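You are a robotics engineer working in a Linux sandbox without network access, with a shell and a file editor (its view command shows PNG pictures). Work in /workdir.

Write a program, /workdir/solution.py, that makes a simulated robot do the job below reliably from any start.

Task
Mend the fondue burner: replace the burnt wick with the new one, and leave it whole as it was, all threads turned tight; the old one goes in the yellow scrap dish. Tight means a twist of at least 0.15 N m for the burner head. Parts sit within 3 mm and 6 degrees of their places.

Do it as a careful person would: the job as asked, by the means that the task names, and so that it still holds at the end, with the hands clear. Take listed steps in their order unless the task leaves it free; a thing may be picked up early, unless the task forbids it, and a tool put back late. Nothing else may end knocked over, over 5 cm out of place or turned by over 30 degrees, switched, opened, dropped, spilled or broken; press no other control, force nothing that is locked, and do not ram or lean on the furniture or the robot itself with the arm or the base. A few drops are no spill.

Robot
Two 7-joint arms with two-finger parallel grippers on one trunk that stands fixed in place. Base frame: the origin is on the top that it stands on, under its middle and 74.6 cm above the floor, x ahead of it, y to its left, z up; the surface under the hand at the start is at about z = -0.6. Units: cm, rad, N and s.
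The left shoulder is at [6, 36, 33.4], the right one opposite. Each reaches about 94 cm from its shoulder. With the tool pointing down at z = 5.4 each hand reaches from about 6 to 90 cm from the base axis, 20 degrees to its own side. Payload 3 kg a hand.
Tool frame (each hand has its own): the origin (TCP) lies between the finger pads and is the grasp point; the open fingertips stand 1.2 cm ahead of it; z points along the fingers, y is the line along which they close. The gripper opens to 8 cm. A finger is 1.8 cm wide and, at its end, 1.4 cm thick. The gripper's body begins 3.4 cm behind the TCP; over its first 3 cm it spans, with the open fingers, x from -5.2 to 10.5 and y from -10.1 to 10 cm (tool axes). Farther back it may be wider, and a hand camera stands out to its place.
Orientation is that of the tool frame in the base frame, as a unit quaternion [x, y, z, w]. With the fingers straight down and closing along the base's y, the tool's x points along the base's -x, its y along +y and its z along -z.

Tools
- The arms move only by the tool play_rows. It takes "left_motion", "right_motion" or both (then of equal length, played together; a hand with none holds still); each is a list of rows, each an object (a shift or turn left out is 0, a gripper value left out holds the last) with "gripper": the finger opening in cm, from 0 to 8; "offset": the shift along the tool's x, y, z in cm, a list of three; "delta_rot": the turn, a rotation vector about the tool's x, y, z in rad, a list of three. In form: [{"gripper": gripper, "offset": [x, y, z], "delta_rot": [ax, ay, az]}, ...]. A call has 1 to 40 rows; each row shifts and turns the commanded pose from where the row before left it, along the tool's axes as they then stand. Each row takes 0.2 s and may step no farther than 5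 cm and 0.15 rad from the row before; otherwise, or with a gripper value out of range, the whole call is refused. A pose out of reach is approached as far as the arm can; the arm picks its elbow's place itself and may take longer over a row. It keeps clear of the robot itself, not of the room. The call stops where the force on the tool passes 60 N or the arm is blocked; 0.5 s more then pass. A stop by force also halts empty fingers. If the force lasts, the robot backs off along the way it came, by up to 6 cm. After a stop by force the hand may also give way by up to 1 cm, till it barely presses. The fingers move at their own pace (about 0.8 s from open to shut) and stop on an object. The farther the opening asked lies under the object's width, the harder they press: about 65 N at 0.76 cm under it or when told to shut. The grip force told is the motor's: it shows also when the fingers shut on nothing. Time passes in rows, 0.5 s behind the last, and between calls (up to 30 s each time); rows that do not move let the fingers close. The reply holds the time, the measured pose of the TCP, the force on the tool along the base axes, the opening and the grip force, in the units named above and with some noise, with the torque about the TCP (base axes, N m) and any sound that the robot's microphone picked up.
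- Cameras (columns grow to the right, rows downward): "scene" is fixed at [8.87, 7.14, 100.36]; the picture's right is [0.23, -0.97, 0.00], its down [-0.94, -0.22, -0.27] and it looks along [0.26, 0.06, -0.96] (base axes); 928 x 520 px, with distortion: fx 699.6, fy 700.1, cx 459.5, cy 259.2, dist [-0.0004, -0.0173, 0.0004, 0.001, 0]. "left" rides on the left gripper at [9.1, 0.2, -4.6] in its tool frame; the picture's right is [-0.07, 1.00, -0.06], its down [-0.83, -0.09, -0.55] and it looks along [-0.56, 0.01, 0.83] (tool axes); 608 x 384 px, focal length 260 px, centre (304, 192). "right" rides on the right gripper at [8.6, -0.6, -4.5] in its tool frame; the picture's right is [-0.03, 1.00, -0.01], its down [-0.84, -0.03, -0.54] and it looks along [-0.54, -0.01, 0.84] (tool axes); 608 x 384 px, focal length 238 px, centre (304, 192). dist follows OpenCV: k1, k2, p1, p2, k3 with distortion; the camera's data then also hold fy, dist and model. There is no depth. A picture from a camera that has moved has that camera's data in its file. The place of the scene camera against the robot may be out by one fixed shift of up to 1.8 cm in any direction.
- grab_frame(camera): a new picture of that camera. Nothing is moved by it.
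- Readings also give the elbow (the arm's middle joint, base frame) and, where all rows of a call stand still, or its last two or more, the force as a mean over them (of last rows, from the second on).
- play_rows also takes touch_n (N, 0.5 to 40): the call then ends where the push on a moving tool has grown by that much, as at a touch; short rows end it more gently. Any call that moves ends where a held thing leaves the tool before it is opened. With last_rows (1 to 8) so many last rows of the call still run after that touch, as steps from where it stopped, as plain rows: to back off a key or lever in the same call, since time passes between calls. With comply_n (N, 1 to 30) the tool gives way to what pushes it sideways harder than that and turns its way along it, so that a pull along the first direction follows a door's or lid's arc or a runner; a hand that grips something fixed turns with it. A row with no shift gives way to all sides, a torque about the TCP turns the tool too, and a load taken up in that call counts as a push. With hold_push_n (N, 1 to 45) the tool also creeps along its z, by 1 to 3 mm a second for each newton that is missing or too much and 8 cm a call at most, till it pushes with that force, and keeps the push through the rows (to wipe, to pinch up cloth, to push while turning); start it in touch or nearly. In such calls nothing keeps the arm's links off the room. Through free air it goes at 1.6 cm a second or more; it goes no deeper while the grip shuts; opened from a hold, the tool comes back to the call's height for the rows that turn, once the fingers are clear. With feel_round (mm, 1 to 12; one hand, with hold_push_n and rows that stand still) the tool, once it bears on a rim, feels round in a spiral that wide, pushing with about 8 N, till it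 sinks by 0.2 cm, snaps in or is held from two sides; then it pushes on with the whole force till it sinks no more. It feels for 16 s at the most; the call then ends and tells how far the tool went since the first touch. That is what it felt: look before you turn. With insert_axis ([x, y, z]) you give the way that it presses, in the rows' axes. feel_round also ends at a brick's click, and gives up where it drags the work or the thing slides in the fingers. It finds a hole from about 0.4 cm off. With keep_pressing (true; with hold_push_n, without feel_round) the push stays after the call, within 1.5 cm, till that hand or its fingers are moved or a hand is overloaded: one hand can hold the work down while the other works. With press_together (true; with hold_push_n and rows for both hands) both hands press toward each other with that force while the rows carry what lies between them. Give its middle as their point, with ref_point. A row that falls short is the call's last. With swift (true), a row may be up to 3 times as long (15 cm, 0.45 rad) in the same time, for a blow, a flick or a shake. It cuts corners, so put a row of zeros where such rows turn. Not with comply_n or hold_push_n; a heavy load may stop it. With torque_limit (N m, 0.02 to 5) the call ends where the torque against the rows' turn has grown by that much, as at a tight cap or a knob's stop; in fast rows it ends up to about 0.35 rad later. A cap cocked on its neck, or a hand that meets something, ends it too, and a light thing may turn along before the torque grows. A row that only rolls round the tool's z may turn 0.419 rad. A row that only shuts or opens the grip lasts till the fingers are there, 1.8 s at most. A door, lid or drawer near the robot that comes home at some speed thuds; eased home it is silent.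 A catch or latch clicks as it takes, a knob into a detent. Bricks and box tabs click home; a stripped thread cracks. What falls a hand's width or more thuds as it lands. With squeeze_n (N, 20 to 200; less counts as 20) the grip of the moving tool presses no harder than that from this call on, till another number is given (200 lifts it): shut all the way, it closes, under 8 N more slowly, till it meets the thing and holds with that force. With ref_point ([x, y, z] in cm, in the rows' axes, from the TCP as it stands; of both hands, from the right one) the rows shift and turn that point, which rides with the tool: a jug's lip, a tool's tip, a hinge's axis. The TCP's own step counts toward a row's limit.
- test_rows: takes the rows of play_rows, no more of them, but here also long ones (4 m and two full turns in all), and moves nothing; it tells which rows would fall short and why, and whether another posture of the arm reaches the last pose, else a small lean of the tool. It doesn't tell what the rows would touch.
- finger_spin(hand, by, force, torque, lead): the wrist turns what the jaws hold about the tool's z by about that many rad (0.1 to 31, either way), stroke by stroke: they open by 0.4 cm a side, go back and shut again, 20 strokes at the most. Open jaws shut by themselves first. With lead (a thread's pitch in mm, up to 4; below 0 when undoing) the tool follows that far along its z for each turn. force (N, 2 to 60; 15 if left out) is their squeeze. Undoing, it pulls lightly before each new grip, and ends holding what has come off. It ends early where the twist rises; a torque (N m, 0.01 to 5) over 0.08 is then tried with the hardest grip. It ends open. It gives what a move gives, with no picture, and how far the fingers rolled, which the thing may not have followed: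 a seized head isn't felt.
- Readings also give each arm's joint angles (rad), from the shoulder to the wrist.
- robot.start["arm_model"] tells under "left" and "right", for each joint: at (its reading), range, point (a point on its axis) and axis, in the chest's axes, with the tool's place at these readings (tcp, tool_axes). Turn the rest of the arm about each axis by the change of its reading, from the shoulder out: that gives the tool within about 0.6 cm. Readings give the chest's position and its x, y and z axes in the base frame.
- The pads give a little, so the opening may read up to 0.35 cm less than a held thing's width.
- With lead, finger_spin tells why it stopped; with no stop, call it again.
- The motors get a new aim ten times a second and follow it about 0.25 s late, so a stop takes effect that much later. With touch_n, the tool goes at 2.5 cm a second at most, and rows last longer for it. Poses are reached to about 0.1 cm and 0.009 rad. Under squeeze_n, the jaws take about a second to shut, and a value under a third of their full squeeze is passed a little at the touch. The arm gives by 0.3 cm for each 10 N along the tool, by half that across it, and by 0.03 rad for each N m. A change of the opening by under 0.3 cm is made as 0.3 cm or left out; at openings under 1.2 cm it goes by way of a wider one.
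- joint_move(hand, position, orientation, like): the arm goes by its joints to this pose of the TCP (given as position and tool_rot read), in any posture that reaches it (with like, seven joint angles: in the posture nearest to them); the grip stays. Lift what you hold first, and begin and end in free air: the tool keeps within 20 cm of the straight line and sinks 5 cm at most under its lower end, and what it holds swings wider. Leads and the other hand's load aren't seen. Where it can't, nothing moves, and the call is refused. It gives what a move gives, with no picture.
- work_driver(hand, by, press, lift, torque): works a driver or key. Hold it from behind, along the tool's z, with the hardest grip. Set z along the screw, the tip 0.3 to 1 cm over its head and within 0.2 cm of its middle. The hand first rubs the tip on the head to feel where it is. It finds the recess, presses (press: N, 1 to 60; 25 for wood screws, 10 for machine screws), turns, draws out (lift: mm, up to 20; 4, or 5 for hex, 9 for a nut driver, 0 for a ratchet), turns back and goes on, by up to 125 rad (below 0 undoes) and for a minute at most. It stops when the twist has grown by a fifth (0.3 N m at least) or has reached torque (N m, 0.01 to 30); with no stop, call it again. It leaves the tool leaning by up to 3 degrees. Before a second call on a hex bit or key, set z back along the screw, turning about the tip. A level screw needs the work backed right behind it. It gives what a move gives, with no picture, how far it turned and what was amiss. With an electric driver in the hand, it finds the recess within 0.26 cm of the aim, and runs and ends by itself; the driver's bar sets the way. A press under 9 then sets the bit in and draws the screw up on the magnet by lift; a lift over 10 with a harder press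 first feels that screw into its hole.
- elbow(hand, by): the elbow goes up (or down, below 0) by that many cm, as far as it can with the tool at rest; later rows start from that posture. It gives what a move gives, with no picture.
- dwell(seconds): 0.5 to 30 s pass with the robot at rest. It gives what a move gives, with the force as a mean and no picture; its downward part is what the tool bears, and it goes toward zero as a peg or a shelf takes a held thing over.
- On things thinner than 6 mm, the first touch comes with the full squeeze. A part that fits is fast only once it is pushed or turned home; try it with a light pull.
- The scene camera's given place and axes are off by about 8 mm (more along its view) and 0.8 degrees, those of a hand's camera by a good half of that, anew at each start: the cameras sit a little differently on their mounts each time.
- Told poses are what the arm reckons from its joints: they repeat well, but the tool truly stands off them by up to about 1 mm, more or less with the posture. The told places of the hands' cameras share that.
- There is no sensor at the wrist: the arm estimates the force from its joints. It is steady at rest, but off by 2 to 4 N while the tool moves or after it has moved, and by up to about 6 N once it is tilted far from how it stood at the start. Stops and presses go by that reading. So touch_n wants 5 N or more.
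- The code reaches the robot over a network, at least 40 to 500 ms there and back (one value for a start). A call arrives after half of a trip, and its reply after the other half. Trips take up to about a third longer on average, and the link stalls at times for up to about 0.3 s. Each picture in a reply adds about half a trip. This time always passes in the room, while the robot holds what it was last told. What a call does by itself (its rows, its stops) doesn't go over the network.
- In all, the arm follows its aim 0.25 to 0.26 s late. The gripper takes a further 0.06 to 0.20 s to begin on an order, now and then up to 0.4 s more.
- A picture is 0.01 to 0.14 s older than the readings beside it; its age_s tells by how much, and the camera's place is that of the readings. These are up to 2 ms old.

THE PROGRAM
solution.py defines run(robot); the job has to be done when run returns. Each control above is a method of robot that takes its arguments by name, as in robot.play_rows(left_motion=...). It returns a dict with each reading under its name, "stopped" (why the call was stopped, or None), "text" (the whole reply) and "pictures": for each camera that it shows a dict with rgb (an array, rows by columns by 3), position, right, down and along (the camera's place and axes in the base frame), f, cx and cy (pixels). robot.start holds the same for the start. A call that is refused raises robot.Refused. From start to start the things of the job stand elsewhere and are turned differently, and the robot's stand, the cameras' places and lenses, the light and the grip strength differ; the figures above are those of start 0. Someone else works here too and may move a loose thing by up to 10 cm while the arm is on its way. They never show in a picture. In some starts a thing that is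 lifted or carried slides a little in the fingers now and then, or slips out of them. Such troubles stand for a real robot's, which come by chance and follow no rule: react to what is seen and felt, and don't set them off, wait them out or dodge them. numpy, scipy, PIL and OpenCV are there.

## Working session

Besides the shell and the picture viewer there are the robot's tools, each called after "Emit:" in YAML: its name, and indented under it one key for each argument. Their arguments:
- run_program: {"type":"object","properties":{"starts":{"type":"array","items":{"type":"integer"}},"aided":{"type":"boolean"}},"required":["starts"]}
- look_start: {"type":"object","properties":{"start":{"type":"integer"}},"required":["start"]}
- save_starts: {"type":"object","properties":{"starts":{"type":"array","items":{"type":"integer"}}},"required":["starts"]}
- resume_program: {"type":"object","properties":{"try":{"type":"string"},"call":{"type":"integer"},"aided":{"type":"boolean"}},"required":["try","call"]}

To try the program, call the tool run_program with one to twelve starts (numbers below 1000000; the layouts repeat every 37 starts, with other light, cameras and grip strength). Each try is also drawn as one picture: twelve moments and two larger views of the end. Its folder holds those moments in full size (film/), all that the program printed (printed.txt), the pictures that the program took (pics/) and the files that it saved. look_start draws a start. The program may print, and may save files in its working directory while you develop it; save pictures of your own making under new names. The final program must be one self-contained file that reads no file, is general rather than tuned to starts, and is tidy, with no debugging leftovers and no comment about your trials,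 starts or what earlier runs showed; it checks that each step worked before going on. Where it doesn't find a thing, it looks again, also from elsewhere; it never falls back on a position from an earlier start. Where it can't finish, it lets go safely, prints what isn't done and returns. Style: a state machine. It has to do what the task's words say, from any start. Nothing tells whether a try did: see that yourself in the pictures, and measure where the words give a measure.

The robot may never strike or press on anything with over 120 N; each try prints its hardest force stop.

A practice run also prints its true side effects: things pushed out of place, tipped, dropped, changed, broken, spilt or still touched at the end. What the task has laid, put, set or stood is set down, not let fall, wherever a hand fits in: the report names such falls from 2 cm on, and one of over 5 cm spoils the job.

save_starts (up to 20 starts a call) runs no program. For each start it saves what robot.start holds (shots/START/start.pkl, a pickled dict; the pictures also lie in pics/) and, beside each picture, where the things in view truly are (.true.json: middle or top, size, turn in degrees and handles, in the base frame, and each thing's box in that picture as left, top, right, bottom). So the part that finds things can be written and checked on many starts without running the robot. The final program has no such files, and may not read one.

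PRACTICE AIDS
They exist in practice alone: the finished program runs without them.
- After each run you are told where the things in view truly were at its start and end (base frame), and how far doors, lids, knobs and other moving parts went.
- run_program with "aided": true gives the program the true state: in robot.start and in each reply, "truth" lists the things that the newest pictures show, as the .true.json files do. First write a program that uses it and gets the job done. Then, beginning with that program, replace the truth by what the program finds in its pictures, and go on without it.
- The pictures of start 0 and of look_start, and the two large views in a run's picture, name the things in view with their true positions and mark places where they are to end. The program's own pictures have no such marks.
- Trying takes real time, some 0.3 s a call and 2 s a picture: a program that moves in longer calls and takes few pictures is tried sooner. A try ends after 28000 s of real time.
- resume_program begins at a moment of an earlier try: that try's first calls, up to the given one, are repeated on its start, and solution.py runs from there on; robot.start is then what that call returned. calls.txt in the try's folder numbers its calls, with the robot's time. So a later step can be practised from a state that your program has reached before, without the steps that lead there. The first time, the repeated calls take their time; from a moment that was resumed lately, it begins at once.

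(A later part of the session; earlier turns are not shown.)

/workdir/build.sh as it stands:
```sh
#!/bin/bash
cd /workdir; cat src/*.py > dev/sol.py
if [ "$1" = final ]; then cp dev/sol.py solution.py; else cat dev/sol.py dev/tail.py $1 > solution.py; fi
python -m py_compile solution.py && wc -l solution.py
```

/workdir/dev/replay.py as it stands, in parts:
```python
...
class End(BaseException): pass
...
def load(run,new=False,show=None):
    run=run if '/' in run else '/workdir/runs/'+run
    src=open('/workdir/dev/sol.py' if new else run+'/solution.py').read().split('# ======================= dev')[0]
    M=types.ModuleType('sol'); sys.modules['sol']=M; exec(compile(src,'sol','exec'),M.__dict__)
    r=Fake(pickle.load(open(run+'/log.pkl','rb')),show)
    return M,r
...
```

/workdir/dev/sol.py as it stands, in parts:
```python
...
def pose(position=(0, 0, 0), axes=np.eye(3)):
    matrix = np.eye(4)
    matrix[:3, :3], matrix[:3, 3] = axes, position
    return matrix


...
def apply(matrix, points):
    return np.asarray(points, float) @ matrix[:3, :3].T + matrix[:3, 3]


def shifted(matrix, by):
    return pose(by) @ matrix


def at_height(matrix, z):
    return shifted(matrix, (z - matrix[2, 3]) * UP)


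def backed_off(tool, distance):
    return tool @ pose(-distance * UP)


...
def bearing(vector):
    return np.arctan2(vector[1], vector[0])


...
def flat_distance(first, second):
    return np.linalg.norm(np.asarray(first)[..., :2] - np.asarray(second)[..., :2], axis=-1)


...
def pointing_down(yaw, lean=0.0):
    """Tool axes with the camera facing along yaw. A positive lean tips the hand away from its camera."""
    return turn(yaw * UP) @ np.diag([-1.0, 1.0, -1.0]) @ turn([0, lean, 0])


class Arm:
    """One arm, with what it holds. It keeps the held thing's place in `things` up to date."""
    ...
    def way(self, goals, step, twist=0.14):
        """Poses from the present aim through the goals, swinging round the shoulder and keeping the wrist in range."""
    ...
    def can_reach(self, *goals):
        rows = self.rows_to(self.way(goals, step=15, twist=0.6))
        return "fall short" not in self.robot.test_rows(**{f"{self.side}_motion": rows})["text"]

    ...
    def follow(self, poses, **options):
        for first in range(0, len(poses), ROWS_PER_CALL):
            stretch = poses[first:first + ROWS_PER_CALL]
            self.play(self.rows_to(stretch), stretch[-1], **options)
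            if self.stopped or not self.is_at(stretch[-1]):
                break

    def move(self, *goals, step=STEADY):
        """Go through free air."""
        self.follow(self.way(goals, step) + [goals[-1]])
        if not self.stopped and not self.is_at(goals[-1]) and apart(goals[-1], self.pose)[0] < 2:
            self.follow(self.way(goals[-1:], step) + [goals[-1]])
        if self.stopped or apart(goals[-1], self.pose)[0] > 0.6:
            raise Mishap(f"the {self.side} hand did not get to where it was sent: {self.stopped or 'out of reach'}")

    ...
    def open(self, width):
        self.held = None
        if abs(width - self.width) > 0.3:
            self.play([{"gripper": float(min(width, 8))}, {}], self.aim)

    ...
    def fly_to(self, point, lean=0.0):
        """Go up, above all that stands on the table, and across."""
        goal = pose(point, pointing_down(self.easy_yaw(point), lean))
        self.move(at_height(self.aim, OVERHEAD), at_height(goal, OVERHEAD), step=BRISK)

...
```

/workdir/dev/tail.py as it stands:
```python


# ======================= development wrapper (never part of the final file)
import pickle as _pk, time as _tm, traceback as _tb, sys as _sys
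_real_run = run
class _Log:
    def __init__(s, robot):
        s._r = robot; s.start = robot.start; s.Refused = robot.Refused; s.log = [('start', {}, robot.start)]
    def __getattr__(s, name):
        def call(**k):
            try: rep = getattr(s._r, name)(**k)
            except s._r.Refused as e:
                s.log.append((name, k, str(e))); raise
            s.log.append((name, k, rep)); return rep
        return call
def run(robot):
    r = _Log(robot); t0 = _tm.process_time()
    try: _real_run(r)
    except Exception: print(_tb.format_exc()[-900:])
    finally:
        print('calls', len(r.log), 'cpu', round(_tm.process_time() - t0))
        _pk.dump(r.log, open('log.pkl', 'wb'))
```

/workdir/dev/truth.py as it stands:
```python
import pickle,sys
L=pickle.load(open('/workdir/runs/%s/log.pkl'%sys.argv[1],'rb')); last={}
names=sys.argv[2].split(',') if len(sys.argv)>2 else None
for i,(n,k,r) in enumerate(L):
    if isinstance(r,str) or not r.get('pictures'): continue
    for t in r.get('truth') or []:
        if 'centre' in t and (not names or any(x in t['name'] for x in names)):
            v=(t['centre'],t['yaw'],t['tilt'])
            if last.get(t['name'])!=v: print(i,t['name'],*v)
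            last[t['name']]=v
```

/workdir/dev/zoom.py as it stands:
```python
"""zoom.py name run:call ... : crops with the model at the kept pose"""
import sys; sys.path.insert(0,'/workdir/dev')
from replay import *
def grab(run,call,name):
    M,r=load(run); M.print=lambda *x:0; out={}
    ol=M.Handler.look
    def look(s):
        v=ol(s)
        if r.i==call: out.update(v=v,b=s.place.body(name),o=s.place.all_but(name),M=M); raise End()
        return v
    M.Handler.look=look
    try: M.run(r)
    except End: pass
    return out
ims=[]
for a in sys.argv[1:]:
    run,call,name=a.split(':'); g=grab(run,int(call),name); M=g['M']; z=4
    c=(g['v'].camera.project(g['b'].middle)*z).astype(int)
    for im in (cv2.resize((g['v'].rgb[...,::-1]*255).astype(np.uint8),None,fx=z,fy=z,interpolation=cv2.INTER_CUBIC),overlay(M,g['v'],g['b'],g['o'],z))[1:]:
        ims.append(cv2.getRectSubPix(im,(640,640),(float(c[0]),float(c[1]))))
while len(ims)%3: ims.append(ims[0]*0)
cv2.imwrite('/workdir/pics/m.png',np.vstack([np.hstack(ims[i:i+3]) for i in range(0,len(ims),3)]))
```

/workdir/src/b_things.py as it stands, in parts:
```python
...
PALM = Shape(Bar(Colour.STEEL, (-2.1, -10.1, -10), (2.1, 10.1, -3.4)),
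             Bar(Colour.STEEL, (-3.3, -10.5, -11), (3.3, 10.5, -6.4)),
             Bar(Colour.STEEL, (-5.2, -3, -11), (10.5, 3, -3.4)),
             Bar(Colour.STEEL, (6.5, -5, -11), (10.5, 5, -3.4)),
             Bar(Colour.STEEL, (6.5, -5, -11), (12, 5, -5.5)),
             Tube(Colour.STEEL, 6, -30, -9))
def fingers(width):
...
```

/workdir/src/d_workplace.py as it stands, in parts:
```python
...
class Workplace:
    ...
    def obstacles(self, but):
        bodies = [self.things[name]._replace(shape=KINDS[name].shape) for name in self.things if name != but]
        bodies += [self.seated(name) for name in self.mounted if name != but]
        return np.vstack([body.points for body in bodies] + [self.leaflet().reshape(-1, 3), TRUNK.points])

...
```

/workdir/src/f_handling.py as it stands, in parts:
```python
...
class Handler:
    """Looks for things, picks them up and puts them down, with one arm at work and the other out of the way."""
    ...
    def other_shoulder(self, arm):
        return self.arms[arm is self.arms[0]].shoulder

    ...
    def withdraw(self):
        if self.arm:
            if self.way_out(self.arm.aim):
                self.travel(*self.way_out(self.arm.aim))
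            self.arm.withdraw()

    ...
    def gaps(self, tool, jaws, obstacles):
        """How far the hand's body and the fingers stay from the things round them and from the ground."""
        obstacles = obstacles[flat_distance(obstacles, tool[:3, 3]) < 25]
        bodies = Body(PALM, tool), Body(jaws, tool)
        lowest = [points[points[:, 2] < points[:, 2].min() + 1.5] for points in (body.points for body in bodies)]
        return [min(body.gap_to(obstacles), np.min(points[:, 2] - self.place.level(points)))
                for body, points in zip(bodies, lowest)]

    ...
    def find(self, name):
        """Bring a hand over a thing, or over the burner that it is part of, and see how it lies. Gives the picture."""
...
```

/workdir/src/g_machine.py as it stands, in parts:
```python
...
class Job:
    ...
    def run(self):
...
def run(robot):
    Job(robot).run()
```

```bash
cd /workdir && cat > dev/cands.py <<'E'
"""cands.py RUN a b : the poses tested in choose"""
import sys; sys.path.insert(0,'/workdir/dev')
from replay import *
M,r=load(sys.argv[1]); a,b=map(int,sys.argv[2:4]); M.print=lambda *x:0
o=M.Handler.can_get_to
def f(s,tool):
    ok=o(s,tool)
    if a<=r.i<=b:
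        yaw=M.bearing(tool[:3,1])-np.pi/2; lean=np.arcsin(tool[2,0]); n=len(r.log[r.i][1][s.arm.side+'_motion']); t=r.log[r.i][2]['text']
        print(r.i,'yaw %4.0f lean %5.2f z %.1f'%(np.degrees(yaw)%360,lean,tool[2,3]),'armgap %.1f'%M.flat_distance(M.apply(tool,M.PALM.points),s.other_shoulder(s.arm)).min(),'gaps',np.array(s.gaps(tool,M.fingers(4.8),s.place.obstacles(M.NEW_WICK))),'rows',n,t[t.find('short')+6:].replace('the arm would','').replace('no clear posture reaches the last pose from here','NOPOST')[:150] if not ok else 'OK')
    if r.i>b: raise End()
    return ok
M.Handler.can_get_to=f
try: M.run(r)
except End: pass
E
python dev/cands.py 024_start17 221 246; python dev/replay.py 024_start33 -p 170 -c 289,321 | cut -c1-200 | grep -v " test "; python dev/cands.py 024_start33 269 318 | cut -c1-170 | tail -32
```

```text
222 yaw  120 lean -0.12 z 2.6 armgap 8.4 gaps [3.63 0.64] rows 10  row 9, 10 (row 9:  meet the robot's body; short by 1.5 cm and 0.0 rad; NOPOST; it does with the tool turned by [0.14, 0.506, 0.052] rad about the bas
223 yaw  140 lean  0.00 z 2.6 armgap 7.3 gaps [4.19 0.73] rows 9  row 8, 9 (row 8:  meet the other arm; short by 2.9 cm and 0.0 rad; NOPOST; it does with the tool turned by [0.332, 0.401, 0.0] rad about the base axe
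224 yaw  100 lean -0.12 z 2.6 armgap 8.1 gaps [4.05 0.64] rows 11  row 10, 11 (row 10:  meet the robot's body; short by 1.6 cm and 0.0 rad; NOPOST; it does with the tool turned by [0.297, 0.419, 0.052] rad about the 
225 yaw   80 lean  0.00 z 2.6 armgap 7.3 gaps [4.4  0.73] rows 11  row 10, 11 (row 10:  meet the other arm; short by 2.9 cm and 0.0 rad; NOPOST; it does with the tool turned by [0.436, 0.297, 0.0] rad about the base 
226 yaw  120 lean -0.24 z 2.6 armgap 9.0 gaps [2.74 0.56] rows 10  row 10 (row 10:  meet the robot's body; short by 4.6 cm and 0.0 rad; NOPOST; it does with the tool turned by [0.227, 0.122, 0.0] rad about the base a
227 yaw  150 lean  0.00 z 2.6 armgap 7.3 gaps [3.75 0.73] rows 9  row 8, 9 (row 8:  meet the other arm; short by 2.9 cm and 0.0 rad; NOPOST; it does with the tool turned by [0.262, 0.454, 0.0] rad about the base axe
228 yaw  100 lean  0.00 z 2.6 armgap 7.3 gaps [4.45 0.73] rows 11  row 10, 11 (row 10:  meet the other arm; short by 2.9 cm and 0.0 rad; NOPOST; it does with the tool turned by [0.524, 0.087, 0.0] rad about the base 
229 yaw   80 lean -0.12 z 2.6 armgap 7.7 gaps [4.65 0.64] rows 11  row 10, 11 (row 10:  meet the robot's body; short by 1.5 cm and 0.0 rad; NOPOST; it does with the tool turned by [0.436, 0.297, 0.052] rad about the 
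230 yaw  120 lean  0.00 z 2.6 armgap 7.3 gaps [4.25 0.73] rows 10  row 9, 10 (row 9:  meet the other arm; short by 2.9 cm and 0.0 rad; NOPOST; it does with the tool turned by [0.454, 0.262, 0.0] rad about the base ax
231 yaw  140 lean -0.36 z 2.6 armgap 8.8 gaps [1.42 0.49] rows 10  row 10 (row 10:  meet the robot's body; short by 3.2 cm and 0.0 rad; NOPOST; it does with the tool turned by [0.175, 0.192, 0.0] rad about the base a
232 yaw  160 lean  0.00 z 2.6 armgap 6.1 gaps [3.64 1.88] rows 9  row 8, 9 (row 8:  meet the robot's body; short by 4.1 cm and 0.0 rad; NOPOST)
233 yaw  160 lean -0.36 z 2.6 armgap 8.6 gaps [0.82 1.64] rows 9  row 8, 9 (row 8:  meet the other arm; short by 0.7 cm and 0.0 rad; NOPOST; it does with the tool turned by [0.227, 0.122, -0.07] rad about the base a
234 yaw  100 lean -0.24 z 2.6 armgap 8.6 gaps [2.74 0.56] rows 11  row 10, 11 (row 10:  meet the robot's body; short by 0.6 cm and 0.0 rad; NOPOST; it does with the tool turned by [0.262, 0.052, 0.0] rad about the ba
235 yaw  120 lean -0.36 z 2.6 armgap 9.6 gaps [1.42 0.49] rows 11  row 11 (row 11:  meet the robot's body; short by 2.1 cm and 0.0 rad; NOPOST; it does with the tool turned by [0.07, 0.244, 0.07] rad about the base a
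236 yaw   80 lean -0.36 z 2.6 armgap 8.6 gaps [2.57 0.49] rows 12  row 12 (row 12:  meet the robot's body; short by 3.4 cm and 0.0 rad; NOPOST; it does with the tool turned by [0.209, 0.14, 0.07] rad about the base a
237 yaw  140 lean -0.12 z 2.6 armgap 7.7 gaps [3.2  0.64] rows 10  row 9, 10 (row 9:  meet the robot's body; short by 1.8 cm and 0.0 rad; NOPOST; it does with the tool turned by [0.332, 0.401, 0.0] rad about the base
238 yaw  100 lean -0.36 z 2.6 armgap 9.2 gaps [1.42 0.49] rows 11  row 11 (row 11:  meet the robot's body; short by 2.7 cm and 0.0 rad; NOPOST; it does with the tool turned by [0.157, 0.209, 0.07] rad about the base 
239 yaw   70 lean -0.36 z 2.6 armgap 8.5 gaps [2.57 0.49] rows 12  row 12 (row 12:  meet the robot's body; short by 3.4 cm and 0.0 rad; NOPOST; it does with the tool turned by [0.227, 0.105, 0.07] rad about the base 
240 yaw   70 lean  0.00 z 2.6 armgap 6.0 gaps [4.64 0.73] rows 11  row 10, 11 (row 10:  meet the other arm; short by 3.6 cm and 0.0 rad; NOPOST)
241 yaw  160 lean -0.12 z 2.6 armgap 6.9 gaps [2.39 1.79] rows 9  row 8, 9 (row 8:  meet the robot's body; short by 2.4 cm and 0.0 rad; NOPOST)
242 yaw  130 lean  0.00 z 2.6 armgap 7.3 gaps [4.08 0.73] rows 10  row 9, 10 (row 9:  meet the other arm; short by 2.9 cm and 0.0 rad; NOPOST; it does with the tool turned by [0.401, 0.332, 0.0] rad about the base ax
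243 yaw   90 lean  0.00 z 2.6 armgap 7.3 gaps [4.38 0.73] rows 11  row 10, 11 (row 10:  meet the other arm; short by 2.9 cm and 0.0 rad; NOPOST; it does with the tool turned by [0.367, 0.367, 0.0] rad about the base 
244 yaw  240 lean  0.24 z 2.6 armgap 5.9 gaps [4.74 0.77] rows 6  row 5, 6 (row 5:  meet the robot's body; short by 3.1 cm and 0.0 rad; NOPOST)
245 yaw   80 lean -0.48 z 2.6 armgap 9.1 gaps [1.25 0.45] rows 12  row 12 (row 12:  meet the robot's body; short by 1.0 cm and 0.0 rad; NOPOST; it does with the tool turned by [0.035, 0.227, 0.122] rad about the base
246 yaw  350 lean  0.12 z 2.6 armgap 5.2 gaps [4.69 1.79] rows 14  row 13, 14 (row 13:  meet the robot's body; short by 4.0 cm and 0.0 rad; NOPOST)
   >>> 172 Trying to unscrew the burner head: the burner head does not come free.
305 t498 r move<travel<grasp<pick_up [12.88, 21.88, 5.9] F [0.9, -0.4, 1.4] Tz 0.07 w 4.77 j3,7 0.237 -0.504  
306 t500 r feel_to<close_on<grasp<pick_up [12.62, 22.82, 3.29] F [-0.6, -0.9, 1.0] Tz 0.03 w 4.77 j3,7 0.216 -0.497  
307 t503 r feel_to<close_on<grasp<pick_up [12.62, 23.21, 2.23] F [0.4, -1.1, 0.5] Tz -0.14 w 4.77 j3,7 0.209 -0.497  
308 t505 r shut<close_on<grasp<pick_up<pick_up_up [12.63, 23.27, 2.16] F [-0.5, -0.8, 0.7] Tz -0.08 w 3.25 j3,7 0.209 -0.497  
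309 t508 r lift<pick_up<pick_up_upright<fit [12.86, 21.82, 5.91] F [0.7, 0.1, -0.4] Tz -0.06 w 3.25 j3,7 0.239 -0.494  
312 t513 r move<travel<set_down<put_aside [17.06, 16.33, 6.45] F [0.1, -0.6, 1.7] Tz 0.21 w 3.25 j3,7 -0.654 1.227  
313 grab right look<look<set_down<put_aside<pick_up_upright<fit
316 t517 r move<travel<set_down<put_aside [17.04, 16.35, 6.39] F [0.9, -0.2, 2.7] Tz 0.19 w 3.25 j3,7 -0.661 1.25  
317 t519 r feel_to<set_down<put_aside<pick_up_upr [17.04, 16.35, 4.09] F [0.8, -0.2, 1.3] Tz 0.11 w 3.25 j3,7 -0.6 1.293  
318 t522 r feel_to<set_down<put_aside<pick_up_upr [17.08, 16.37, 3.31] F [-0.1, -0.5, 2.3] Tz 0.17 w 3.25 j3,7 -0.586 1.293 row 11 (right hand): TOUCH 
319 t523 r open<let_go<set_down<put_aside<pick_up [17.08, 16.37, 3.3] F [-0.2, -0.2, 1.9] Tz 0.17 w 4.24 j3,7 -0.586 1.293  
320 t524 r move<let_go<set_down<put_aside [16.89, 16.32, 3.71] F [0.7, -0.2, 2.2] Tz 0.02 w 4.24 j3,7 -0.595 1.297 row 3 (right hand): the arm was blocked (arm near the robot's body); the commanded po
   >>> 320 Trying to put the new wick in: the right hand did not get to where it was sent: stopped in row 3 (right hand): the arm was blocked (arm near the robot's body); the commanded pose is now the
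321 t526 r move<back_away<safely [16.86, 16.33, 7.68] F [0.7, -0.8, 2.1] Tz -0.05 w 4.24 j3,7 -0.677 1.293  ['stops so far: 1']
   >>> 431 tight 27 0.14 16 9 8 29 50 71
   >>> 494 The new wick is in, the burner is whole with its head tight, and the burnt wick is in the dish.
270 yaw  150 lean  0.00 z 2.1 armgap 8.3 gaps [2.53 1.8 ] rows 9  row 8, 9 (row 8:  meet the robot's body; short by 1.3 cm and 0.0 rad; NOPOST; it does with the tool turn
271 yaw  120 lean -0.12 z 2.1 armgap 9.4 gaps [2.24 0.55] rows 10  row 9, 10 (row 9:  meet the robot's body; short by 0.4 cm and 0.0 rad; NOPOST; it does with the tool tu
272 yaw  100 lean  0.00 z 2.1 armgap 8.3 gaps [3.07 0.65] rows 10  row 9, 10 (row 9:  meet the robot's body; short by 1.6 cm and 0.0 rad; NOPOST; it does with the tool tu
273 yaw   80 lean  0.00 z 2.1 armgap 8.0 gaps [4.23 0.65] rows 11  row 10, 11 (row 10:  meet the other arm; short by 1.1 cm and 0.0 rad; NOPOST; it does with the tool tur
274 yaw  140 lean  0.00 z 2.1 armgap 8.3 gaps [3.21 0.65] rows 9  row 8, 9 (row 8:  meet the robot's body; short by 1.6 cm and 0.0 rad; NOPOST; it does with the tool turn
275 yaw  120 lean  0.00 z 2.1 armgap 8.3 gaps [3.14 0.65] rows 9  row 8, 9 (row 8:  meet the robot's body; short by 1.4 cm and 0.0 rad; NOPOST; it does with the tool turn
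276 yaw  100 lean -0.12 z 2.1 armgap 8.9 gaps [2.77 0.55] rows 10  row 9, 10 (row 9:  meet the robot's body; short by 0.6 cm and 0.0 rad; NOPOST; it does with the tool tu
277 yaw   80 lean -0.12 z 2.1 armgap 8.7 gaps [3.97 0.55] rows 11  row 10, 11 (row 10:  meet the robot's body; short by 0.4 cm and 0.0 rad; NOPOST; it does with the tool 
278 yaw  160 lean  0.00 z 2.1 armgap 7.2 gaps [2.83 1.8 ] rows 8  row 7, 8 (row 7:  meet the robot's body; short by 2.7 cm and 0.0 rad; NOPOST; it does with the tool turn
279 yaw  160 lean -0.36 z 2.1 armgap 9.5 gaps [0.7  1.56] rows 9  row 9 (row 9:  meet the robot's body; short by 1.0 cm and 0.0 rad; NOPOST; it does with the tool turned 
280 yaw  140 lean -0.12 z 2.1 armgap 8.8 gaps [2.31 0.55] rows 9  row 8, 9 (row 8:  meet the robot's body; short by 0.6 cm and 0.0 rad; NOPOST; it does with the tool turn
281 yaw  100 lean -0.24 z 2.1 armgap 9.5 gaps [2.63 0.47] rows 10  row 10 (row 10:  meet the robot's body; short by 2.1 cm and 0.0 rad; NOPOST; it does with the tool turn
282 yaw  120 lean -0.24 z 2.1 armgap 10.0 gaps [1.06 0.47] rows 10  row 10 (row 10:  meet the robot's body; short by 1.1 cm and 0.0 rad; NOPOST; it does with the tool tur
283 yaw   80 lean -0.24 z 2.1 armgap 9.1 gaps [2.65 0.47] rows 11  row 11 (row 11:  meet the robot's body; short by 1.7 cm and 0.0 rad; NOPOST; it does with the tool turn
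284 yaw  100 lean -0.36 z 2.1 armgap 10.0 gaps [1.33 0.41] rows 11 OK
289 yaw  120 lean -0.12 z 2.1 armgap 9.4 gaps [2.22 0.53] rows 6  row 6 (row 6:  meet the robot's body; short by 4.5 cm and 0.0 rad; NOPOST; it does with the tool turned 
290 yaw  100 lean  0.00 z 2.1 armgap 8.3 gaps [3.05 0.63] rows 6  row 5, 6 (row 5:  meet the robot's body; short by 1.6 cm and 0.0 rad; NOPOST; it does with the tool turn
291 yaw  150 lean  0.00 z 2.1 armgap 8.3 gaps [2.51 1.78] rows 8  row 7, 8 (row 7:  meet the robot's body; short by 1.3 cm and 0.0 rad; NOPOST; it does with the tool turn
292 yaw   80 lean  0.00 z 2.1 armgap 8.0 gaps [4.21 0.63] rows 7  row 6, 7 (row 6:  meet the other arm; short by 1.1 cm and 0.0 rad; NOPOST; it does with the tool turned 
293 yaw  120 lean  0.00 z 2.1 armgap 8.3 gaps [3.12 0.63] rows 7  row 6, 7 (row 6:  meet the robot's body; short by 1.4 cm and 0.0 rad; NOPOST; it does with the tool turn
294 yaw  140 lean  0.00 z 2.1 armgap 8.3 gaps [3.19 0.63] rows 7  row 6, 7 (row 6:  meet the robot's body; short by 1.6 cm and 0.0 rad; NOPOST; it does with the tool turn
295 yaw  100 lean -0.12 z 2.1 armgap 9.0 gaps [2.74 0.53] rows 6  row 5, 6 (row 5:  meet the robot's body; short by 0.6 cm and 0.0 rad; NOPOST; it does with the tool turn
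296 yaw   80 lean -0.12 z 2.1 armgap 8.7 gaps [3.95 0.53] rows 6  row 5, 6 (row 5:  meet the robot's body; short by 0.4 cm and 0.0 rad; NOPOST; it does with the tool turn
297 yaw  160 lean  0.00 z 2.1 armgap 7.2 gaps [2.82 1.78] rows 8  row 7, 8 (row 7:  meet the robot's body; short by 2.7 cm and 0.0 rad; NOPOST; it does with the tool turn
298 yaw  100 lean -0.24 z 2.1 armgap 9.5 gaps [2.61 0.45] rows 6  row 6 (row 6:  meet the robot's body; short by 2.1 cm and 0.0 rad; NOPOST; it does with the tool turned 
299 yaw  160 lean -0.36 z 2.1 armgap 9.6 gaps [0.69 1.54] rows 7  row 7 (row 7:  meet the robot's body; short by 0.8 cm and 0.0 rad; NOPOST; it does with the tool turned 
300 yaw  120 lean -0.24 z 2.1 armgap 10.0 gaps [1.04 0.45] rows 6  row 6 (row 6:  meet the robot's body; short by 1.0 cm and 0.0 rad; NOPOST; it does with the tool turned
301 yaw  140 lean -0.12 z 2.1 armgap 8.8 gaps [2.29 0.53] rows 7  row 6, 7 (row 6:  meet the robot's body; short by 0.6 cm and 0.0 rad; NOPOST; it does with the tool turn
302 yaw   80 lean -0.24 z 2.1 armgap 9.1 gaps [2.64 0.45] rows 6  row 6 (row 6:  meet the robot's body; short by 1.5 cm and 0.0 rad; NOPOST; it does with the tool turned 
303 yaw  100 lean -0.36 z 2.1 armgap 10.0 gaps [1.31 0.39] rows 6 OK
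310 yaw   20 lean -0.36 z 3.2 armgap 11.7 gaps [0.97 1.55] rows 7 OK
314 yaw   20 lean -0.36 z 3.2 armgap 11.7 gaps [0.97 1.52] rows 4 OK
```

View /workdir/pics/m.png

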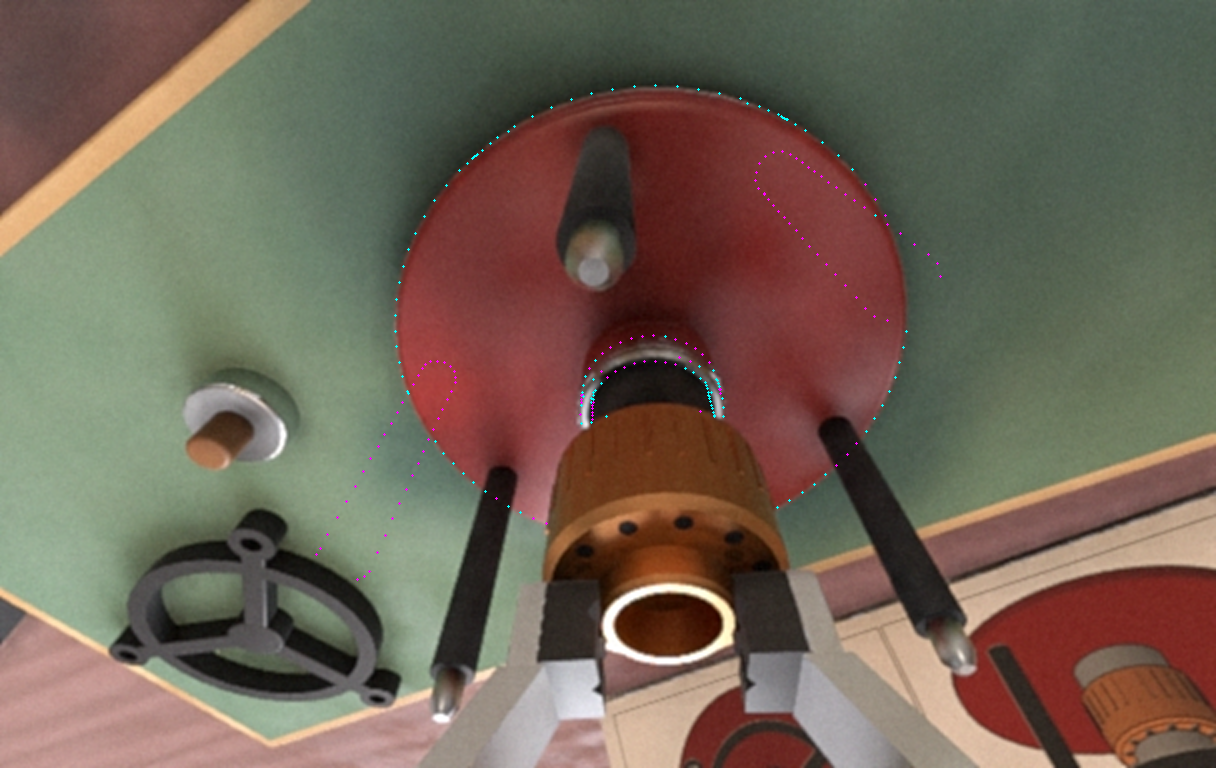

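```bash
cd /workdir && python dev/truth.py 024_start33 stand,head; python dev/replay.py 024_start33 -c 100,172 | cut -c1-170 | grep -E "roll|shut|lift|bear|grab"; python - <<'E'
import pickle
L=pickle.load(open('/workdir/runs/024_start33/log.pkl','rb'))
for i,(n,k,r) in enumerate(L):
    if n=='finger_spin': print(i,[l for l in r['text'].split('\n') if not l.startswith(('left_','right_','chest','t:','left joints','right joints'))])
E
```

```text
0 burner head [24.6, 4.6, 4.5] -103.0 0
0 burner stand [24.6, 4.6, 4.9] -103.0 0
113 burner head [24.6, 4.7, 4.6] -63.0 0
113 burner stand [24.6, 4.7, 4.9] -102.0 0
170 burner head [24.6, 4.6, 8.3] 41.0 0
170 burner stand [24.6, 4.7, 4.9] -61.0 0
177 burner head [24.6, 4.7, 4.9] 41.0 0
210 burner head [24.6, 4.7, 8.3] 89.0 0
210 burner stand [24.7, 4.7, 4.9] 14.0 0
214 burner head [11.6, -12.1, 5.4] -74.0 1
230 burner head [11.6, -12.2, 2.1] -74.0 0
376 burner head [24.8, 4.7, 13.5] -13.0 0
379 burner head [24.7, 4.7, 7.6] -13.0 0
387 burner head [24.7, 4.8, 4.5] -117.0 0
387 burner stand [24.7, 4.8, 4.9] 16.0 0
437 burner head [24.7, 4.8, 4.5] -135.0 0
437 burner stand [24.7, 4.8, 4.9] 14.0 0
105 t174 l shut<close_on<grasp<loosen_head [24.57, 4.66, 6.91] F [0.1, -0.9, -0.4] Tz 0.05 w 2.49 j3,7 0.515 -1.031  
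106 t177 l bear<loosen_head [24.58, 4.64, 6.79] F [-5.6, 9.9, 41.1] Tz 0.07 w 2.5 j3,7 0.503 -1.011  
107 t181 l roll<loosen_head [24.57, 4.64, 6.81] F [-3.5, 9.7, 40.5] Tz -0.09 w 2.49 j3,7 0.358 -0.386  
108 t183 l bear<loosen_head [24.58, 4.68, 6.96] F [1.5, -0.6, -4.7] Tz 0.03 w 2.49 j3,7 0.361 -0.393  
113 grab left look<look<look_at<find<loosen_head
116 grab left look<look<look_at<find<grasp<pick_up
120 grab left look<look<grasp<pick_up<remove_head
126 t207 l shut<close_on<grasp<pick_up<remove_hea [24.65, 4.69, 6.96] F [0.8, -0.2, 0.6] Tz 0.01 w 2.44 j3,7 0.271 -1.126  
132 t216 l shut<close_on<shift_grip<unscrew<pick_ [24.64, 4.7, 6.96] F [1.4, -2.1, 0.9] Tz 0.14 w 2.43 j3,7 0.403 -1.812  
133 t220 l roll<unscrew<pick_up<remove_head [24.58, 4.7, 7.13] F [0.0, -0.4, -3.4] Tz 0.08 w 2.42 j3,7 0.07 0.428  
139 t232 l shut<close_on<shift_grip<unscrew<pick_ [24.58, 4.69, 7.04] F [1.0, -1.2, 0.8] Tz 0.01 w 2.46 j3,7 0.351 -1.829  
140 t237 l roll<unscrew<pick_up<remove_head [24.65, 4.75, 7.13] F [0.3, -0.6, -4.8] Tz 0.02 w 2.46 j3,7 0.033 0.415  
146 t248 l shut<close_on<shift_grip<unscrew<pick_ [24.61, 4.72, 7.14] F [-0.2, 1.1, 0.3] Tz 0.09 w 2.48 j3,7 0.307 -1.876  
147 t253 l roll<unscrew<pick_up<remove_head [24.65, 4.71, 7.22] F [1.5, 0.7, -3.1] Tz 0.01 w 2.48 j3,7 0.002 0.394  
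153 t265 l shut<close_on<shift_grip<unscrew<pick_ [24.58, 4.69, 7.25] F [0.2, 1.1, 0.2] Tz 0.02 w 2.44 j3,7 0.25 -1.892  
154 t270 l roll<unscrew<pick_up<remove_head [24.62, 4.7, 7.41] F [0.4, -0.3, -1.1] Tz 0.04 w 2.44 j3,7 -0.03 0.379  
160 t282 l shut<close_on<shift_grip<unscrew<pick_ [24.65, 4.66, 7.27] F [0.2, 0.1, 0.3] Tz 0.06 w 2.49 j3,7 0.197 -1.93  
161 t287 l roll<unscrew<pick_up<remove_head [24.62, 4.71, 7.41] F [1.0, -0.4, 0.2] Tz 0.09 w 2.49 j3,7 -0.079 0.377  
167 t299 l shut<close_on<shift_grip<unscrew<pick_ [24.65, 4.72, 7.3] F [0.4, -0.1, -0.2] Tz -0.02 w 2.44 j3,7 0.148 -1.932  
168 t304 l roll<unscrew<pick_up<remove_head [24.62, 4.72, 7.52] F [0.6, 0.5, -0.7] Tz 0.0 w 2.44 j3,7 -0.122 0.36  
169 t306 l lift<pick_up<remove_head [24.61, 4.67, 10.7] F [0.3, -1.2, -1.3] Tz 0.04 w 2.44 j3,7 -0.133 0.405  
170 grab left look<look<lift<pick_up<remove_head
171 t308 l feel_to<lift<pick_up<remove_head [24.59, 4.64, 8.72] F [1.1, 0.3, 0.0] Tz 0.06 w 2.44 j3,7 -0.124 0.38  
172 t311 l feel_to<lift<pick_up<remove_head [24.61, 4.66, 7.5] F [1.1, 0.9, -0.8] Tz 0.1 w 2.44 j3,7 -0.112 0.361  
384 ['stops so far: 1', 'fingers rolled: 7.819', 'strokes: 7', 'stopped: the twist at the wrist rose to the torque asked for']
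```

```bash
cd /workdir && for r in 017_start0 017_start9 017_start17 017_start19 017_start4 024_start17 024_start19 024_start4 024_start10 014_start20; do echo -n "$r: "; python dev/truth.py $r stand | awk '{printf "%s:%s(%s%s) ", $1,$(NF-1),$4,$5}'; echo; done; python dev/replay.py 024_start33 -c 155,211 | cut -c1-170 | grep -vE "move|open"; python - <<'E'
import pickle
for r in ('024_start4','024_start10','024_start19'):
  L=pickle.load(open('/workdir/runs/%s/log.pkl'%r,'rb'))
  for i,(n,k,r) in enumerate(L):
    if n=='finger_spin': print(i,[l for l in r['text'].split('\n') if not l.startswith(('left_','right_','chest','t:','left joints','right joints'))])
E
```

```text
017_start0: 7:-93.0([35.2,0.4,) 56:-93.0([35.2,0.4,) 105:-93.0([35.3,0.4,) 161:-93.0([35.3,0.3,) 264:-102.0([35.1,-0.3,) 303:-104.0([35.1,-0.2,) 
017_start9: 0:-91.0([28.2,0.6,) 162:-90.0([28.2,0.7,) 278:-93.0([28.3,0.7,) 319:-94.0([28.4,0.8,) 
017_start17: 0:-82.0([31.0,9.1,) 142:-82.0([31.0,9.3,) 
017_start19: 0:149.0([37.9,-20.7,) 162:149.0([38.0,-20.7,) 
017_start4: 7:-89.0([29.1,1.8,) 83:-88.0([29.1,1.9,) 110:-88.0([29.1,1.8,) 
024_start17: 0:-82.0([31.0,9.1,) 108:-82.0([30.9,9.3,) 
024_start19: 0:149.0([37.9,-20.7,) 108:149.0([38.0,-20.8,) 271:149.0([37.9,-20.7,) 316:149.0([38.0,-20.8,) 
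024_start4: 7:-89.0([29.1,1.8,) 173:-88.0([29.3,1.8,) 354:-100.0([29.3,2.1,) 486:-101.0([29.2,2.0,) 
024_start10: 0:-98.0([23.1,5.6,) 113:-98.0([23.1,5.7,) 
014_start20: 0:150.0([39.1,-17.3,) 60:150.0([39.0,-17.3,) 107:150.0([38.9,-17.4,) 203:150.0([38.8,-17.9,) 
157 t277 l feel_to<close_on<shift_grip<unscrew [24.61, 4.67, 7.71] F [-0.1, -0.2, -0.1] Tz 0.06 w 3.84 j3,7 0.194 -1.916  
158 t279 l feel_to<close_on<shift_grip<unscrew [24.67, 4.68, 7.19] F [0.7, -0.6, 0.4] Tz 0.05 w 3.84 j3,7 0.195 -1.927 row 9 (left hand): TOUCH 
160 t282 l shut<close_on<shift_grip<unscrew<pick_ [24.65, 4.66, 7.27] F [0.2, 0.1, 0.3] Tz 0.06 w 2.49 j3,7 0.197 -1.93  
164 t293 l feel_to<close_on<shift_grip<unscrew [24.61, 4.73, 7.77] F [0.5, 0.0, 0.0] Tz 0.06 w 3.79 j3,7 0.154 -1.944  
165 t296 l feel_to<close_on<shift_grip<unscrew [24.63, 4.71, 7.19] F [0.5, 0.0, 0.6] Tz 0.03 w 3.79 j3,7 0.147 -1.932 row 9 (left hand): TOUCH 
167 t299 l shut<close_on<shift_grip<unscrew<pick_ [24.65, 4.72, 7.3] F [0.4, -0.1, -0.2] Tz -0.02 w 2.44 j3,7 0.148 -1.932  
   >>> 172 Trying to unscrew the burner head: the burner head does not come free.
177 grab left look<look<look_at<find<grasp<pick_up
184 t328 l feel_to<close_on<grasp<pick_up [24.62, 4.74, 7.94] F [-0.1, -0.7, -0.2] Tz -0.09 w 3.84 j3,7 -0.367 -1.374  
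185 t330 l feel_to<close_on<grasp<pick_up [24.69, 4.75, 7.19] F [0.2, 0.8, 1.1] Tz -0.04 w 3.84 j3,7 -0.407 -1.445 row 10 (left hand): TOUCH 
190 t337 l feel_to<close_on<shift_grip<unscrew [24.64, 4.71, 7.58] F [0.6, 0.2, -0.2] Tz -0.05 w 3.76 j3,7 -0.284 -2.107  
191 t339 l feel_to<close_on<shift_grip<unscrew [24.66, 4.73, 7.2] F [0.4, -0.2, 0.7] Tz 0.07 w 3.76 j3,7 -0.272 -2.121 row 7 (left hand): TOUCH 
193 t342 l shut<close_on<shift_grip<unscrew<pick_ [24.66, 4.72, 7.28] F [-0.1, -0.8, 0.5] Tz 0.08 w 2.48 j3,7 -0.279 -2.108  
197 t353 l feel_to<close_on<shift_grip<unscrew [24.67, 4.71, 7.79] F [0.8, -0.6, 0.0] Tz 0.0 w 3.79 j3,7 -0.265 -2.07  
198 t356 l feel_to<close_on<shift_grip<unscrew [24.66, 4.73, 7.2] F [-0.5, -0.4, 0.7] Tz 0.06 w 3.79 j3,7 -0.33 -2.128 row 9 (left hand): TOUCH 
200 t358 l shut<close_on<shift_grip<unscrew<pick_ [24.67, 4.73, 7.31] F [0.0, -0.2, 0.3] Tz 0.06 w 2.44 j3,7 -0.332 -2.131  
204 t370 l feel_to<close_on<shift_grip<unscrew [24.63, 4.72, 7.76] F [1.1, -0.3, -0.2] Tz -0.04 w 3.84 j3,7 -0.389 -2.128  
205 t372 l feel_to<close_on<shift_grip<unscrew [24.62, 4.71, 7.21] F [0.6, -0.1, 0.0] Tz 0.07 w 3.84 j3,7 -0.363 -2.157 row 8 (left hand): TOUCH 
207 t375 l shut<close_on<shift_grip<unscrew<pick_ [24.64, 4.7, 7.27] F [0.5, -0.5, -0.6] Tz 0.03 w 2.48 j3,7 -0.367 -2.152  
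   >>> 320 Trying to put the new wick in: the right hand did not get to where it was sent: stopped in row 3 (right hand): the arm was blocked (arm near the robot's body);
   >>> 431 tight 27 0.14 16 9 8 29 50 71
   >>> 494 The new wick is in, the burner is whole with its head tight, and the burnt wick is in the dish.
351 ['fingers rolled: 15.533', 'strokes: 6']
340 ['fingers rolled: 8.604', 'strokes: 5', 'stopped: the twist at the wrist rose to the torque asked for']
268 ['fingers rolled: 9.582', 'strokes: 6', 'stopped: the twist at the wrist rose to the torque asked for']
```

```bash
cd /workdir && cat > dev/x1.py <<'E'
def run(robot):
    arms=[Arm(robot,s,{}) for s in('right','left')]
    for a in arms: a.withdraw()
    B=np.array((6,36,0.))
    for arm in arms:
      arm.fly_to(np.array((30,5,0.))); arm.move(at_height(arm.aim,25))
      for P in ((11.7,23.9,2.6),(17,28,3.7),(9,24,2.6)):
        P=np.array(P); away=bearing(P-B); print(arm.side,P,round(np.degrees(away)))
        for lean in (-.4,.5,.65,.8,.95,1.1):
          o=[]
          for dy in np.arange(-60,61,20):
            yaw=away+np.radians(dy)+np.pi*(lean<0)
            t=pose(P,pointing_down(yaw,lean)); a=(P-B)*(1,1,0); a=a*(32/np.linalg.norm(a)-1)
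            if arm.can_reach(shifted(backed_off(t,4),a),backed_off(t,4),backed_off(t,2),t): o.append(int(dy))
          if o: print('   %5.2f'%lean,o)
      arm.withdraw()
E
./build.sh dev/x1.py
```

```text
1595 solution.py
```

Emit:
run_program:
  starts: [17]
  aided: true

```text
start 17: the program ran to its end; ended at 68 s after 260 calls; force stops 0; side effects: none; picture: runs/025_start17/film.png
truly, at the start (base frame, cm): new wick middle [11.7, 23.9, 1.0], turned -154.0 degrees; snuffer middle [31.0, 9.1, 7.6], turned -82.0 degrees; pot support middle [32.2, 9.3, 10.0], turned -82.0 degrees; burner head middle [31.0, 9.1, 5.1], turned -82.0 degrees; yellow scrap dish top [29.2, 27.0, 1.1], turned -172.0 degrees; fondue burner leaflet middle [57.9, 17.5, 12.8], turned -79.0 degrees; burner stand middle [31.0, 9.1, 5.6], turned -82.0 degrees; green work board middle [31.0, 9.1, 0.1], turned -82.0 degrees; scrap dish middle [29.2, 27.0, 1.7], turned 8.0 degrees
truly, at the end (base frame, cm): new wick middle [11.7, 23.9, 1.0], turned -154.0 degrees; snuffer middle [31.0, 9.1, 7.6], turned -82.0 degrees; pot support middle [32.2, 9.3, 10.0], turned -82.0 degrees; burner head middle [31.0, 9.1, 5.1], turned -82.0 degrees; yellow scrap dish top [29.2, 27.0, 1.1], turned -172.0 degrees
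right [11.7 23.9  2.6] -65
    0.95 [-20, 0, 20]
    1.10 [0, 20]
right [17.  28.   3.7] -36
   -0.40 [0]
    0.80 [0]
    0.95 [-20, 0, 20]
    1.10 [-20, 0, 20]
right [ 9.  24.   2.6] -76
    0.95 [0, 20]
    1.10 [20]
left [11.7 23.9  2.6] -65
    0.95 [-20, 0, 20]
    1.10 [-20, 0, 20]
left [17.  28.   3.7] -36
    0.80 [0]
    0.95 [-20, 0, 20]
    1.10 [-20, 0, 20]
left [ 9.  24.   2.6] -76
    0.95 [0, 20]
    1.10 [20]
```

```bash
cd /workdir && cat > dev/x1.py <<'E'
def run(robot):
    arms=[Arm(robot,s,{}) for s in('left','right')]
    for a in arms: a.withdraw()
    arm=arms[0]; P=np.array((34,-20,0.))
    arm.fly_to(P); arm.open(4.8)
    for lean in (0,.95,1.1,1.25,1.4,-.5,-.65,-.8):
        t=pose(P+(0,-5*(lean>0),0),pointing_down(-2.6 if lean>0 else -2.9,lean))
        try:
            arm.move(at_height(arm.aim,16),at_height(t,16),at_height(t,8.5))
            arm.follow(arm.way([t],0.12),touch_n=6)
            print(lean,arm.pose[:3,3],'model %.2f'%(-apply(t,PALM.points)[:,2].min()),arm.stopped[20:90])
        except Mishap as e: print(lean,e)
    arm.move(at_height(arm.aim,16))
E
./build.sh dev/x1.py
```

```text
1592 solution.py
```

Emit:
run_program:
  starts: [0]
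  aided: true

```text
start 0: the program ran to its end; ended at 94 s after 20 calls; force stops 0; side effects: none; picture: runs/026_start0/film.png
truly, at the start (base frame, cm): new wick middle [28.9, 20.5, 2.0], turned 20.0 degrees; snuffer middle [35.2, 0.4, 7.4], turned -93.0 degrees; pot support middle [36.3, 0.3, 9.6], turned -93.0 degrees; burner head middle [35.2, 0.4, 4.9], turned -93.0 degrees; yellow scrap dish top [40.8, 22.6, 1.0], turned -110.0 degrees; fondue burner leaflet middle [63.1, 10.8, 12.7], turned -96.0 degrees; scrap dish middle [40.8, 22.6, 1.6], turned 70.0 degrees
truly, at the end (base frame, cm): new wick middle [28.9, 20.5, 2.0], turned 20.0 degrees; snuffer middle [35.2, 0.4, 7.4], turned -93.0 degrees; pot support middle [36.3, 0.3, 9.6], turned -93.0 degrees; burner head middle [35.2, 0.4, 4.9], turned -93.0 degrees; yellow scrap dish top [40.8, 22.6, 1.0], turned -110.0 degrees; burner stand middle [35.2, 0.4, 5.4], turned -93.0 degrees; green work board middle [35.2, 0.4, 0.0], turned -93.0 degrees; fondue burner leaflet middle [63.1, 10.8, 12.7], turned -96.0 degrees
0 [ 34.07 -20.12   1.82] model -3.40 eft hand): the force on the tool changed by as much as was asked; the 
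0.95 the left hand did not get to where it was sent: out of reach
1.1 the left hand did not get to where it was sent: out of reach
1.25 the left hand did not get to where it was sent: out of reach
1.4 the left hand did not get to where it was sent: out of reach
-0.5 [ 34.2  -20.     2.08] model 2.05 eft hand): the force on the tool changed by as much as was asked; the 
-0.65 [ 33.83 -20.13   2.32] model 3.65 eft hand): the force on the tool changed by as much as was asked; the 
-0.8 [ 34.16 -19.9    4.12] model 5.16 eft hand): the force on the tool changed by as much as was asked; the
```

```bash
cd /workdir && sed -i 's/for lean in (0,.95,1.1,1.25,1.4,-.5,-.65,-.8)/for lean in (.8,.95,1.1,1.25,-.95)/; s/-2.6 if lean>0 else -2.9/2.3 if lean>0 else -1.2/' dev/x1.py; ./build.sh dev/x1.py
```

```text
1592 solution.py
```

Emit:
run_program:
  starts: [0]
  aided: true

```text
start 0: the program ran to its end; ended at 97 s after 19 calls; force stops 0; side effects: none; picture: runs/027_start0/film.png
truly, at the start (base frame, cm): new wick middle [28.9, 20.5, 2.0], turned 20.0 degrees; snuffer middle [35.2, 0.4, 7.4], turned -93.0 degrees; pot support middle [36.3, 0.3, 9.6], turned -93.0 degrees; burner head middle [35.2, 0.4, 4.9], turned -93.0 degrees; yellow scrap dish top [40.8, 22.6, 1.0], turned -110.0 degrees; fondue burner leaflet middle [63.1, 10.8, 12.7], turned -96.0 degrees; scrap dish middle [40.8, 22.6, 1.6], turned 70.0 degrees
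truly, at the end (base frame, cm): pot support middle [36.3, 0.3, 9.6], turned -93.0 degrees; burner head middle [35.2, 0.4, 4.9], turned -93.0 degrees; burner stand middle [35.2, 0.4, 5.4], turned -93.0 degrees; green work board middle [35.2, 0.4, 0.0], turned -93.0 degrees; fondue burner leaflet middle [63.1, 10.8, 12.7], turned -96.0 degrees
0.8 [ 33.87 -24.82   2.09] model 1.36 eft hand): the force on the tool changed by as much as was asked; the 
0.95 [ 33.99 -24.97   2.18] model 2.25 eft hand): the force on the tool changed by as much as was asked; the 
1.1 [ 33.82 -24.87   3.19] model 3.09 ft hand): the force on the tool changed by as much as was asked; the c
1.25 [ 34.12 -25.09   4.11] model 3.86 eft hand): the force on the tool changed by as much as was asked; the 
-0.95 the left hand did not get to where it was sent: out of reach
```

```bash
cd /workdir && python dev/zoom.py "024_start10:278:new wick" "024_start4:234:new wick" "024_start4:243:new wick"; grep -E "^ +(229|234|239|243|248|25.|26.|27.|28.) " /tmp/r4.txt | awk '{k=$1; if(c[k]++<3)print}' | cut -c1-140; python dev/truth.py 024_start4 "new wick"
```

```text
   229 match new wick 1 merit 1.23 edge 0.79 like [0.62] err [ 0.24 -0.25  0.67] tilt 39/27
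   229 match new wick 1 merit 1.35 edge 0.86 like [0.66] err [ 0.16 -0.07 -0.18] tilt 9/27
   229 match new wick 1 merit 1.04 edge 0.74 like [0.64] err [-0.17  0.01 -0.43] tilt 90/27
   234 match new wick 2 merit 0.00 edge 0.45 like [0.62 0.66] err [ 0.21 -0.   -0.04] tilt 0/27
   239 match new wick 1 merit 1.30 edge 0.95 like [0.43] err [ 0.28 -0.29 -0.07] tilt 18/27
   239 match new wick 1 merit 1.13 edge 0.71 like [0.87] err [-0.01 -0.27  0.5 ] tilt 80/27
   239 match new wick 1 merit 1.23 edge 0.84 like [0.78] err [-0.12  0.2  -0.33] tilt 67/27
   243 match new wick 2 merit 0.00 edge 0.50 like [0.43 0.67] err [ 0.27  0.01 -0.18] tilt 33/27
   248 match new wick 1 merit 1.27 edge 0.90 like [0.42] err [ 0.39 -0.32  0.1 ] tilt 20/27
   248 match new wick 1 merit 1.26 edge 0.85 like [0.82] err [-0.14 -0.02 -0.04] tilt 70/27
   248 match new wick 1 merit 0.00 edge 0.19 like [0.51] err [-10.95 -16.74  -0.21] tilt 90/27
   252 match new wick 2 merit 1.11 edge 0.59 like [0.54 0.73] err [ 0.17 -0.31 -0.12] tilt 27/27
   263 hold new wick edge 0.47 was err [-0.14 -0.59 -0.03] tilt 0/31 now err [-0.26  0.44 -0.6 ] tilt 14/31
   274 match new wick 1 merit 0.00 edge 0.35 like [0.19] err [-1.46  1.55 -0.06] tilt 17/0
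   274 match new wick 1 merit 1.51 edge 0.92 like [0.88] err [-0.05 -0.17  0.11] tilt 0/0
   274 match new wick 1 merit 1.14 edge 0.71 like [0.84] err [ 0.08  0.13 -0.38] tilt 81/0
   278 match new wick 2 merit 0.00 edge 0.09 like [0.88 0.01] err [-4.15 -6.66  0.09] tilt 0/0
   282 match new wick 1 merit 0.00 edge 0.14 like [0.03] err [-5.76 -7.1   0.16] tilt 0/0
   282 match new wick 1 merit 1.20 edge 0.70 like [0.89] err [  5.39 -14.18   2.3 ] tilt 87/0
   282 match new wick 1 merit 1.46 edge 0.67 like [0.9] err [  4.89 -14.5    3.12] tilt 10/0
   286 match new wick 1 merit 1.58 edge 0.98 like [0.9] err [-0.05 -0.11  0.05] tilt 0/0
0 new wick [13.3, 18.3, 1.2] -35.0 28
124 new wick [13.3, 18.3, 1.2] -35.0 27
263 new wick [18.9, 11.8, 4.9] -17.0 31
274 new wick [19.6, 9.4, 1.8] -7.0 0
278 new wick [23.7, 15.9, 1.8] -13.0 0
301 new wick [29.3, 1.8, 13.3] -41.0 0
304 new wick [29.2, 1.8, 7.0] -42.0 0
311 new wick [29.2, 1.8, 3.8] -42.0 0
354 new wick [29.3, 2.1, 3.8] -53.0 0
486 new wick [29.2, 2.0, 3.8] -54.0 0
```

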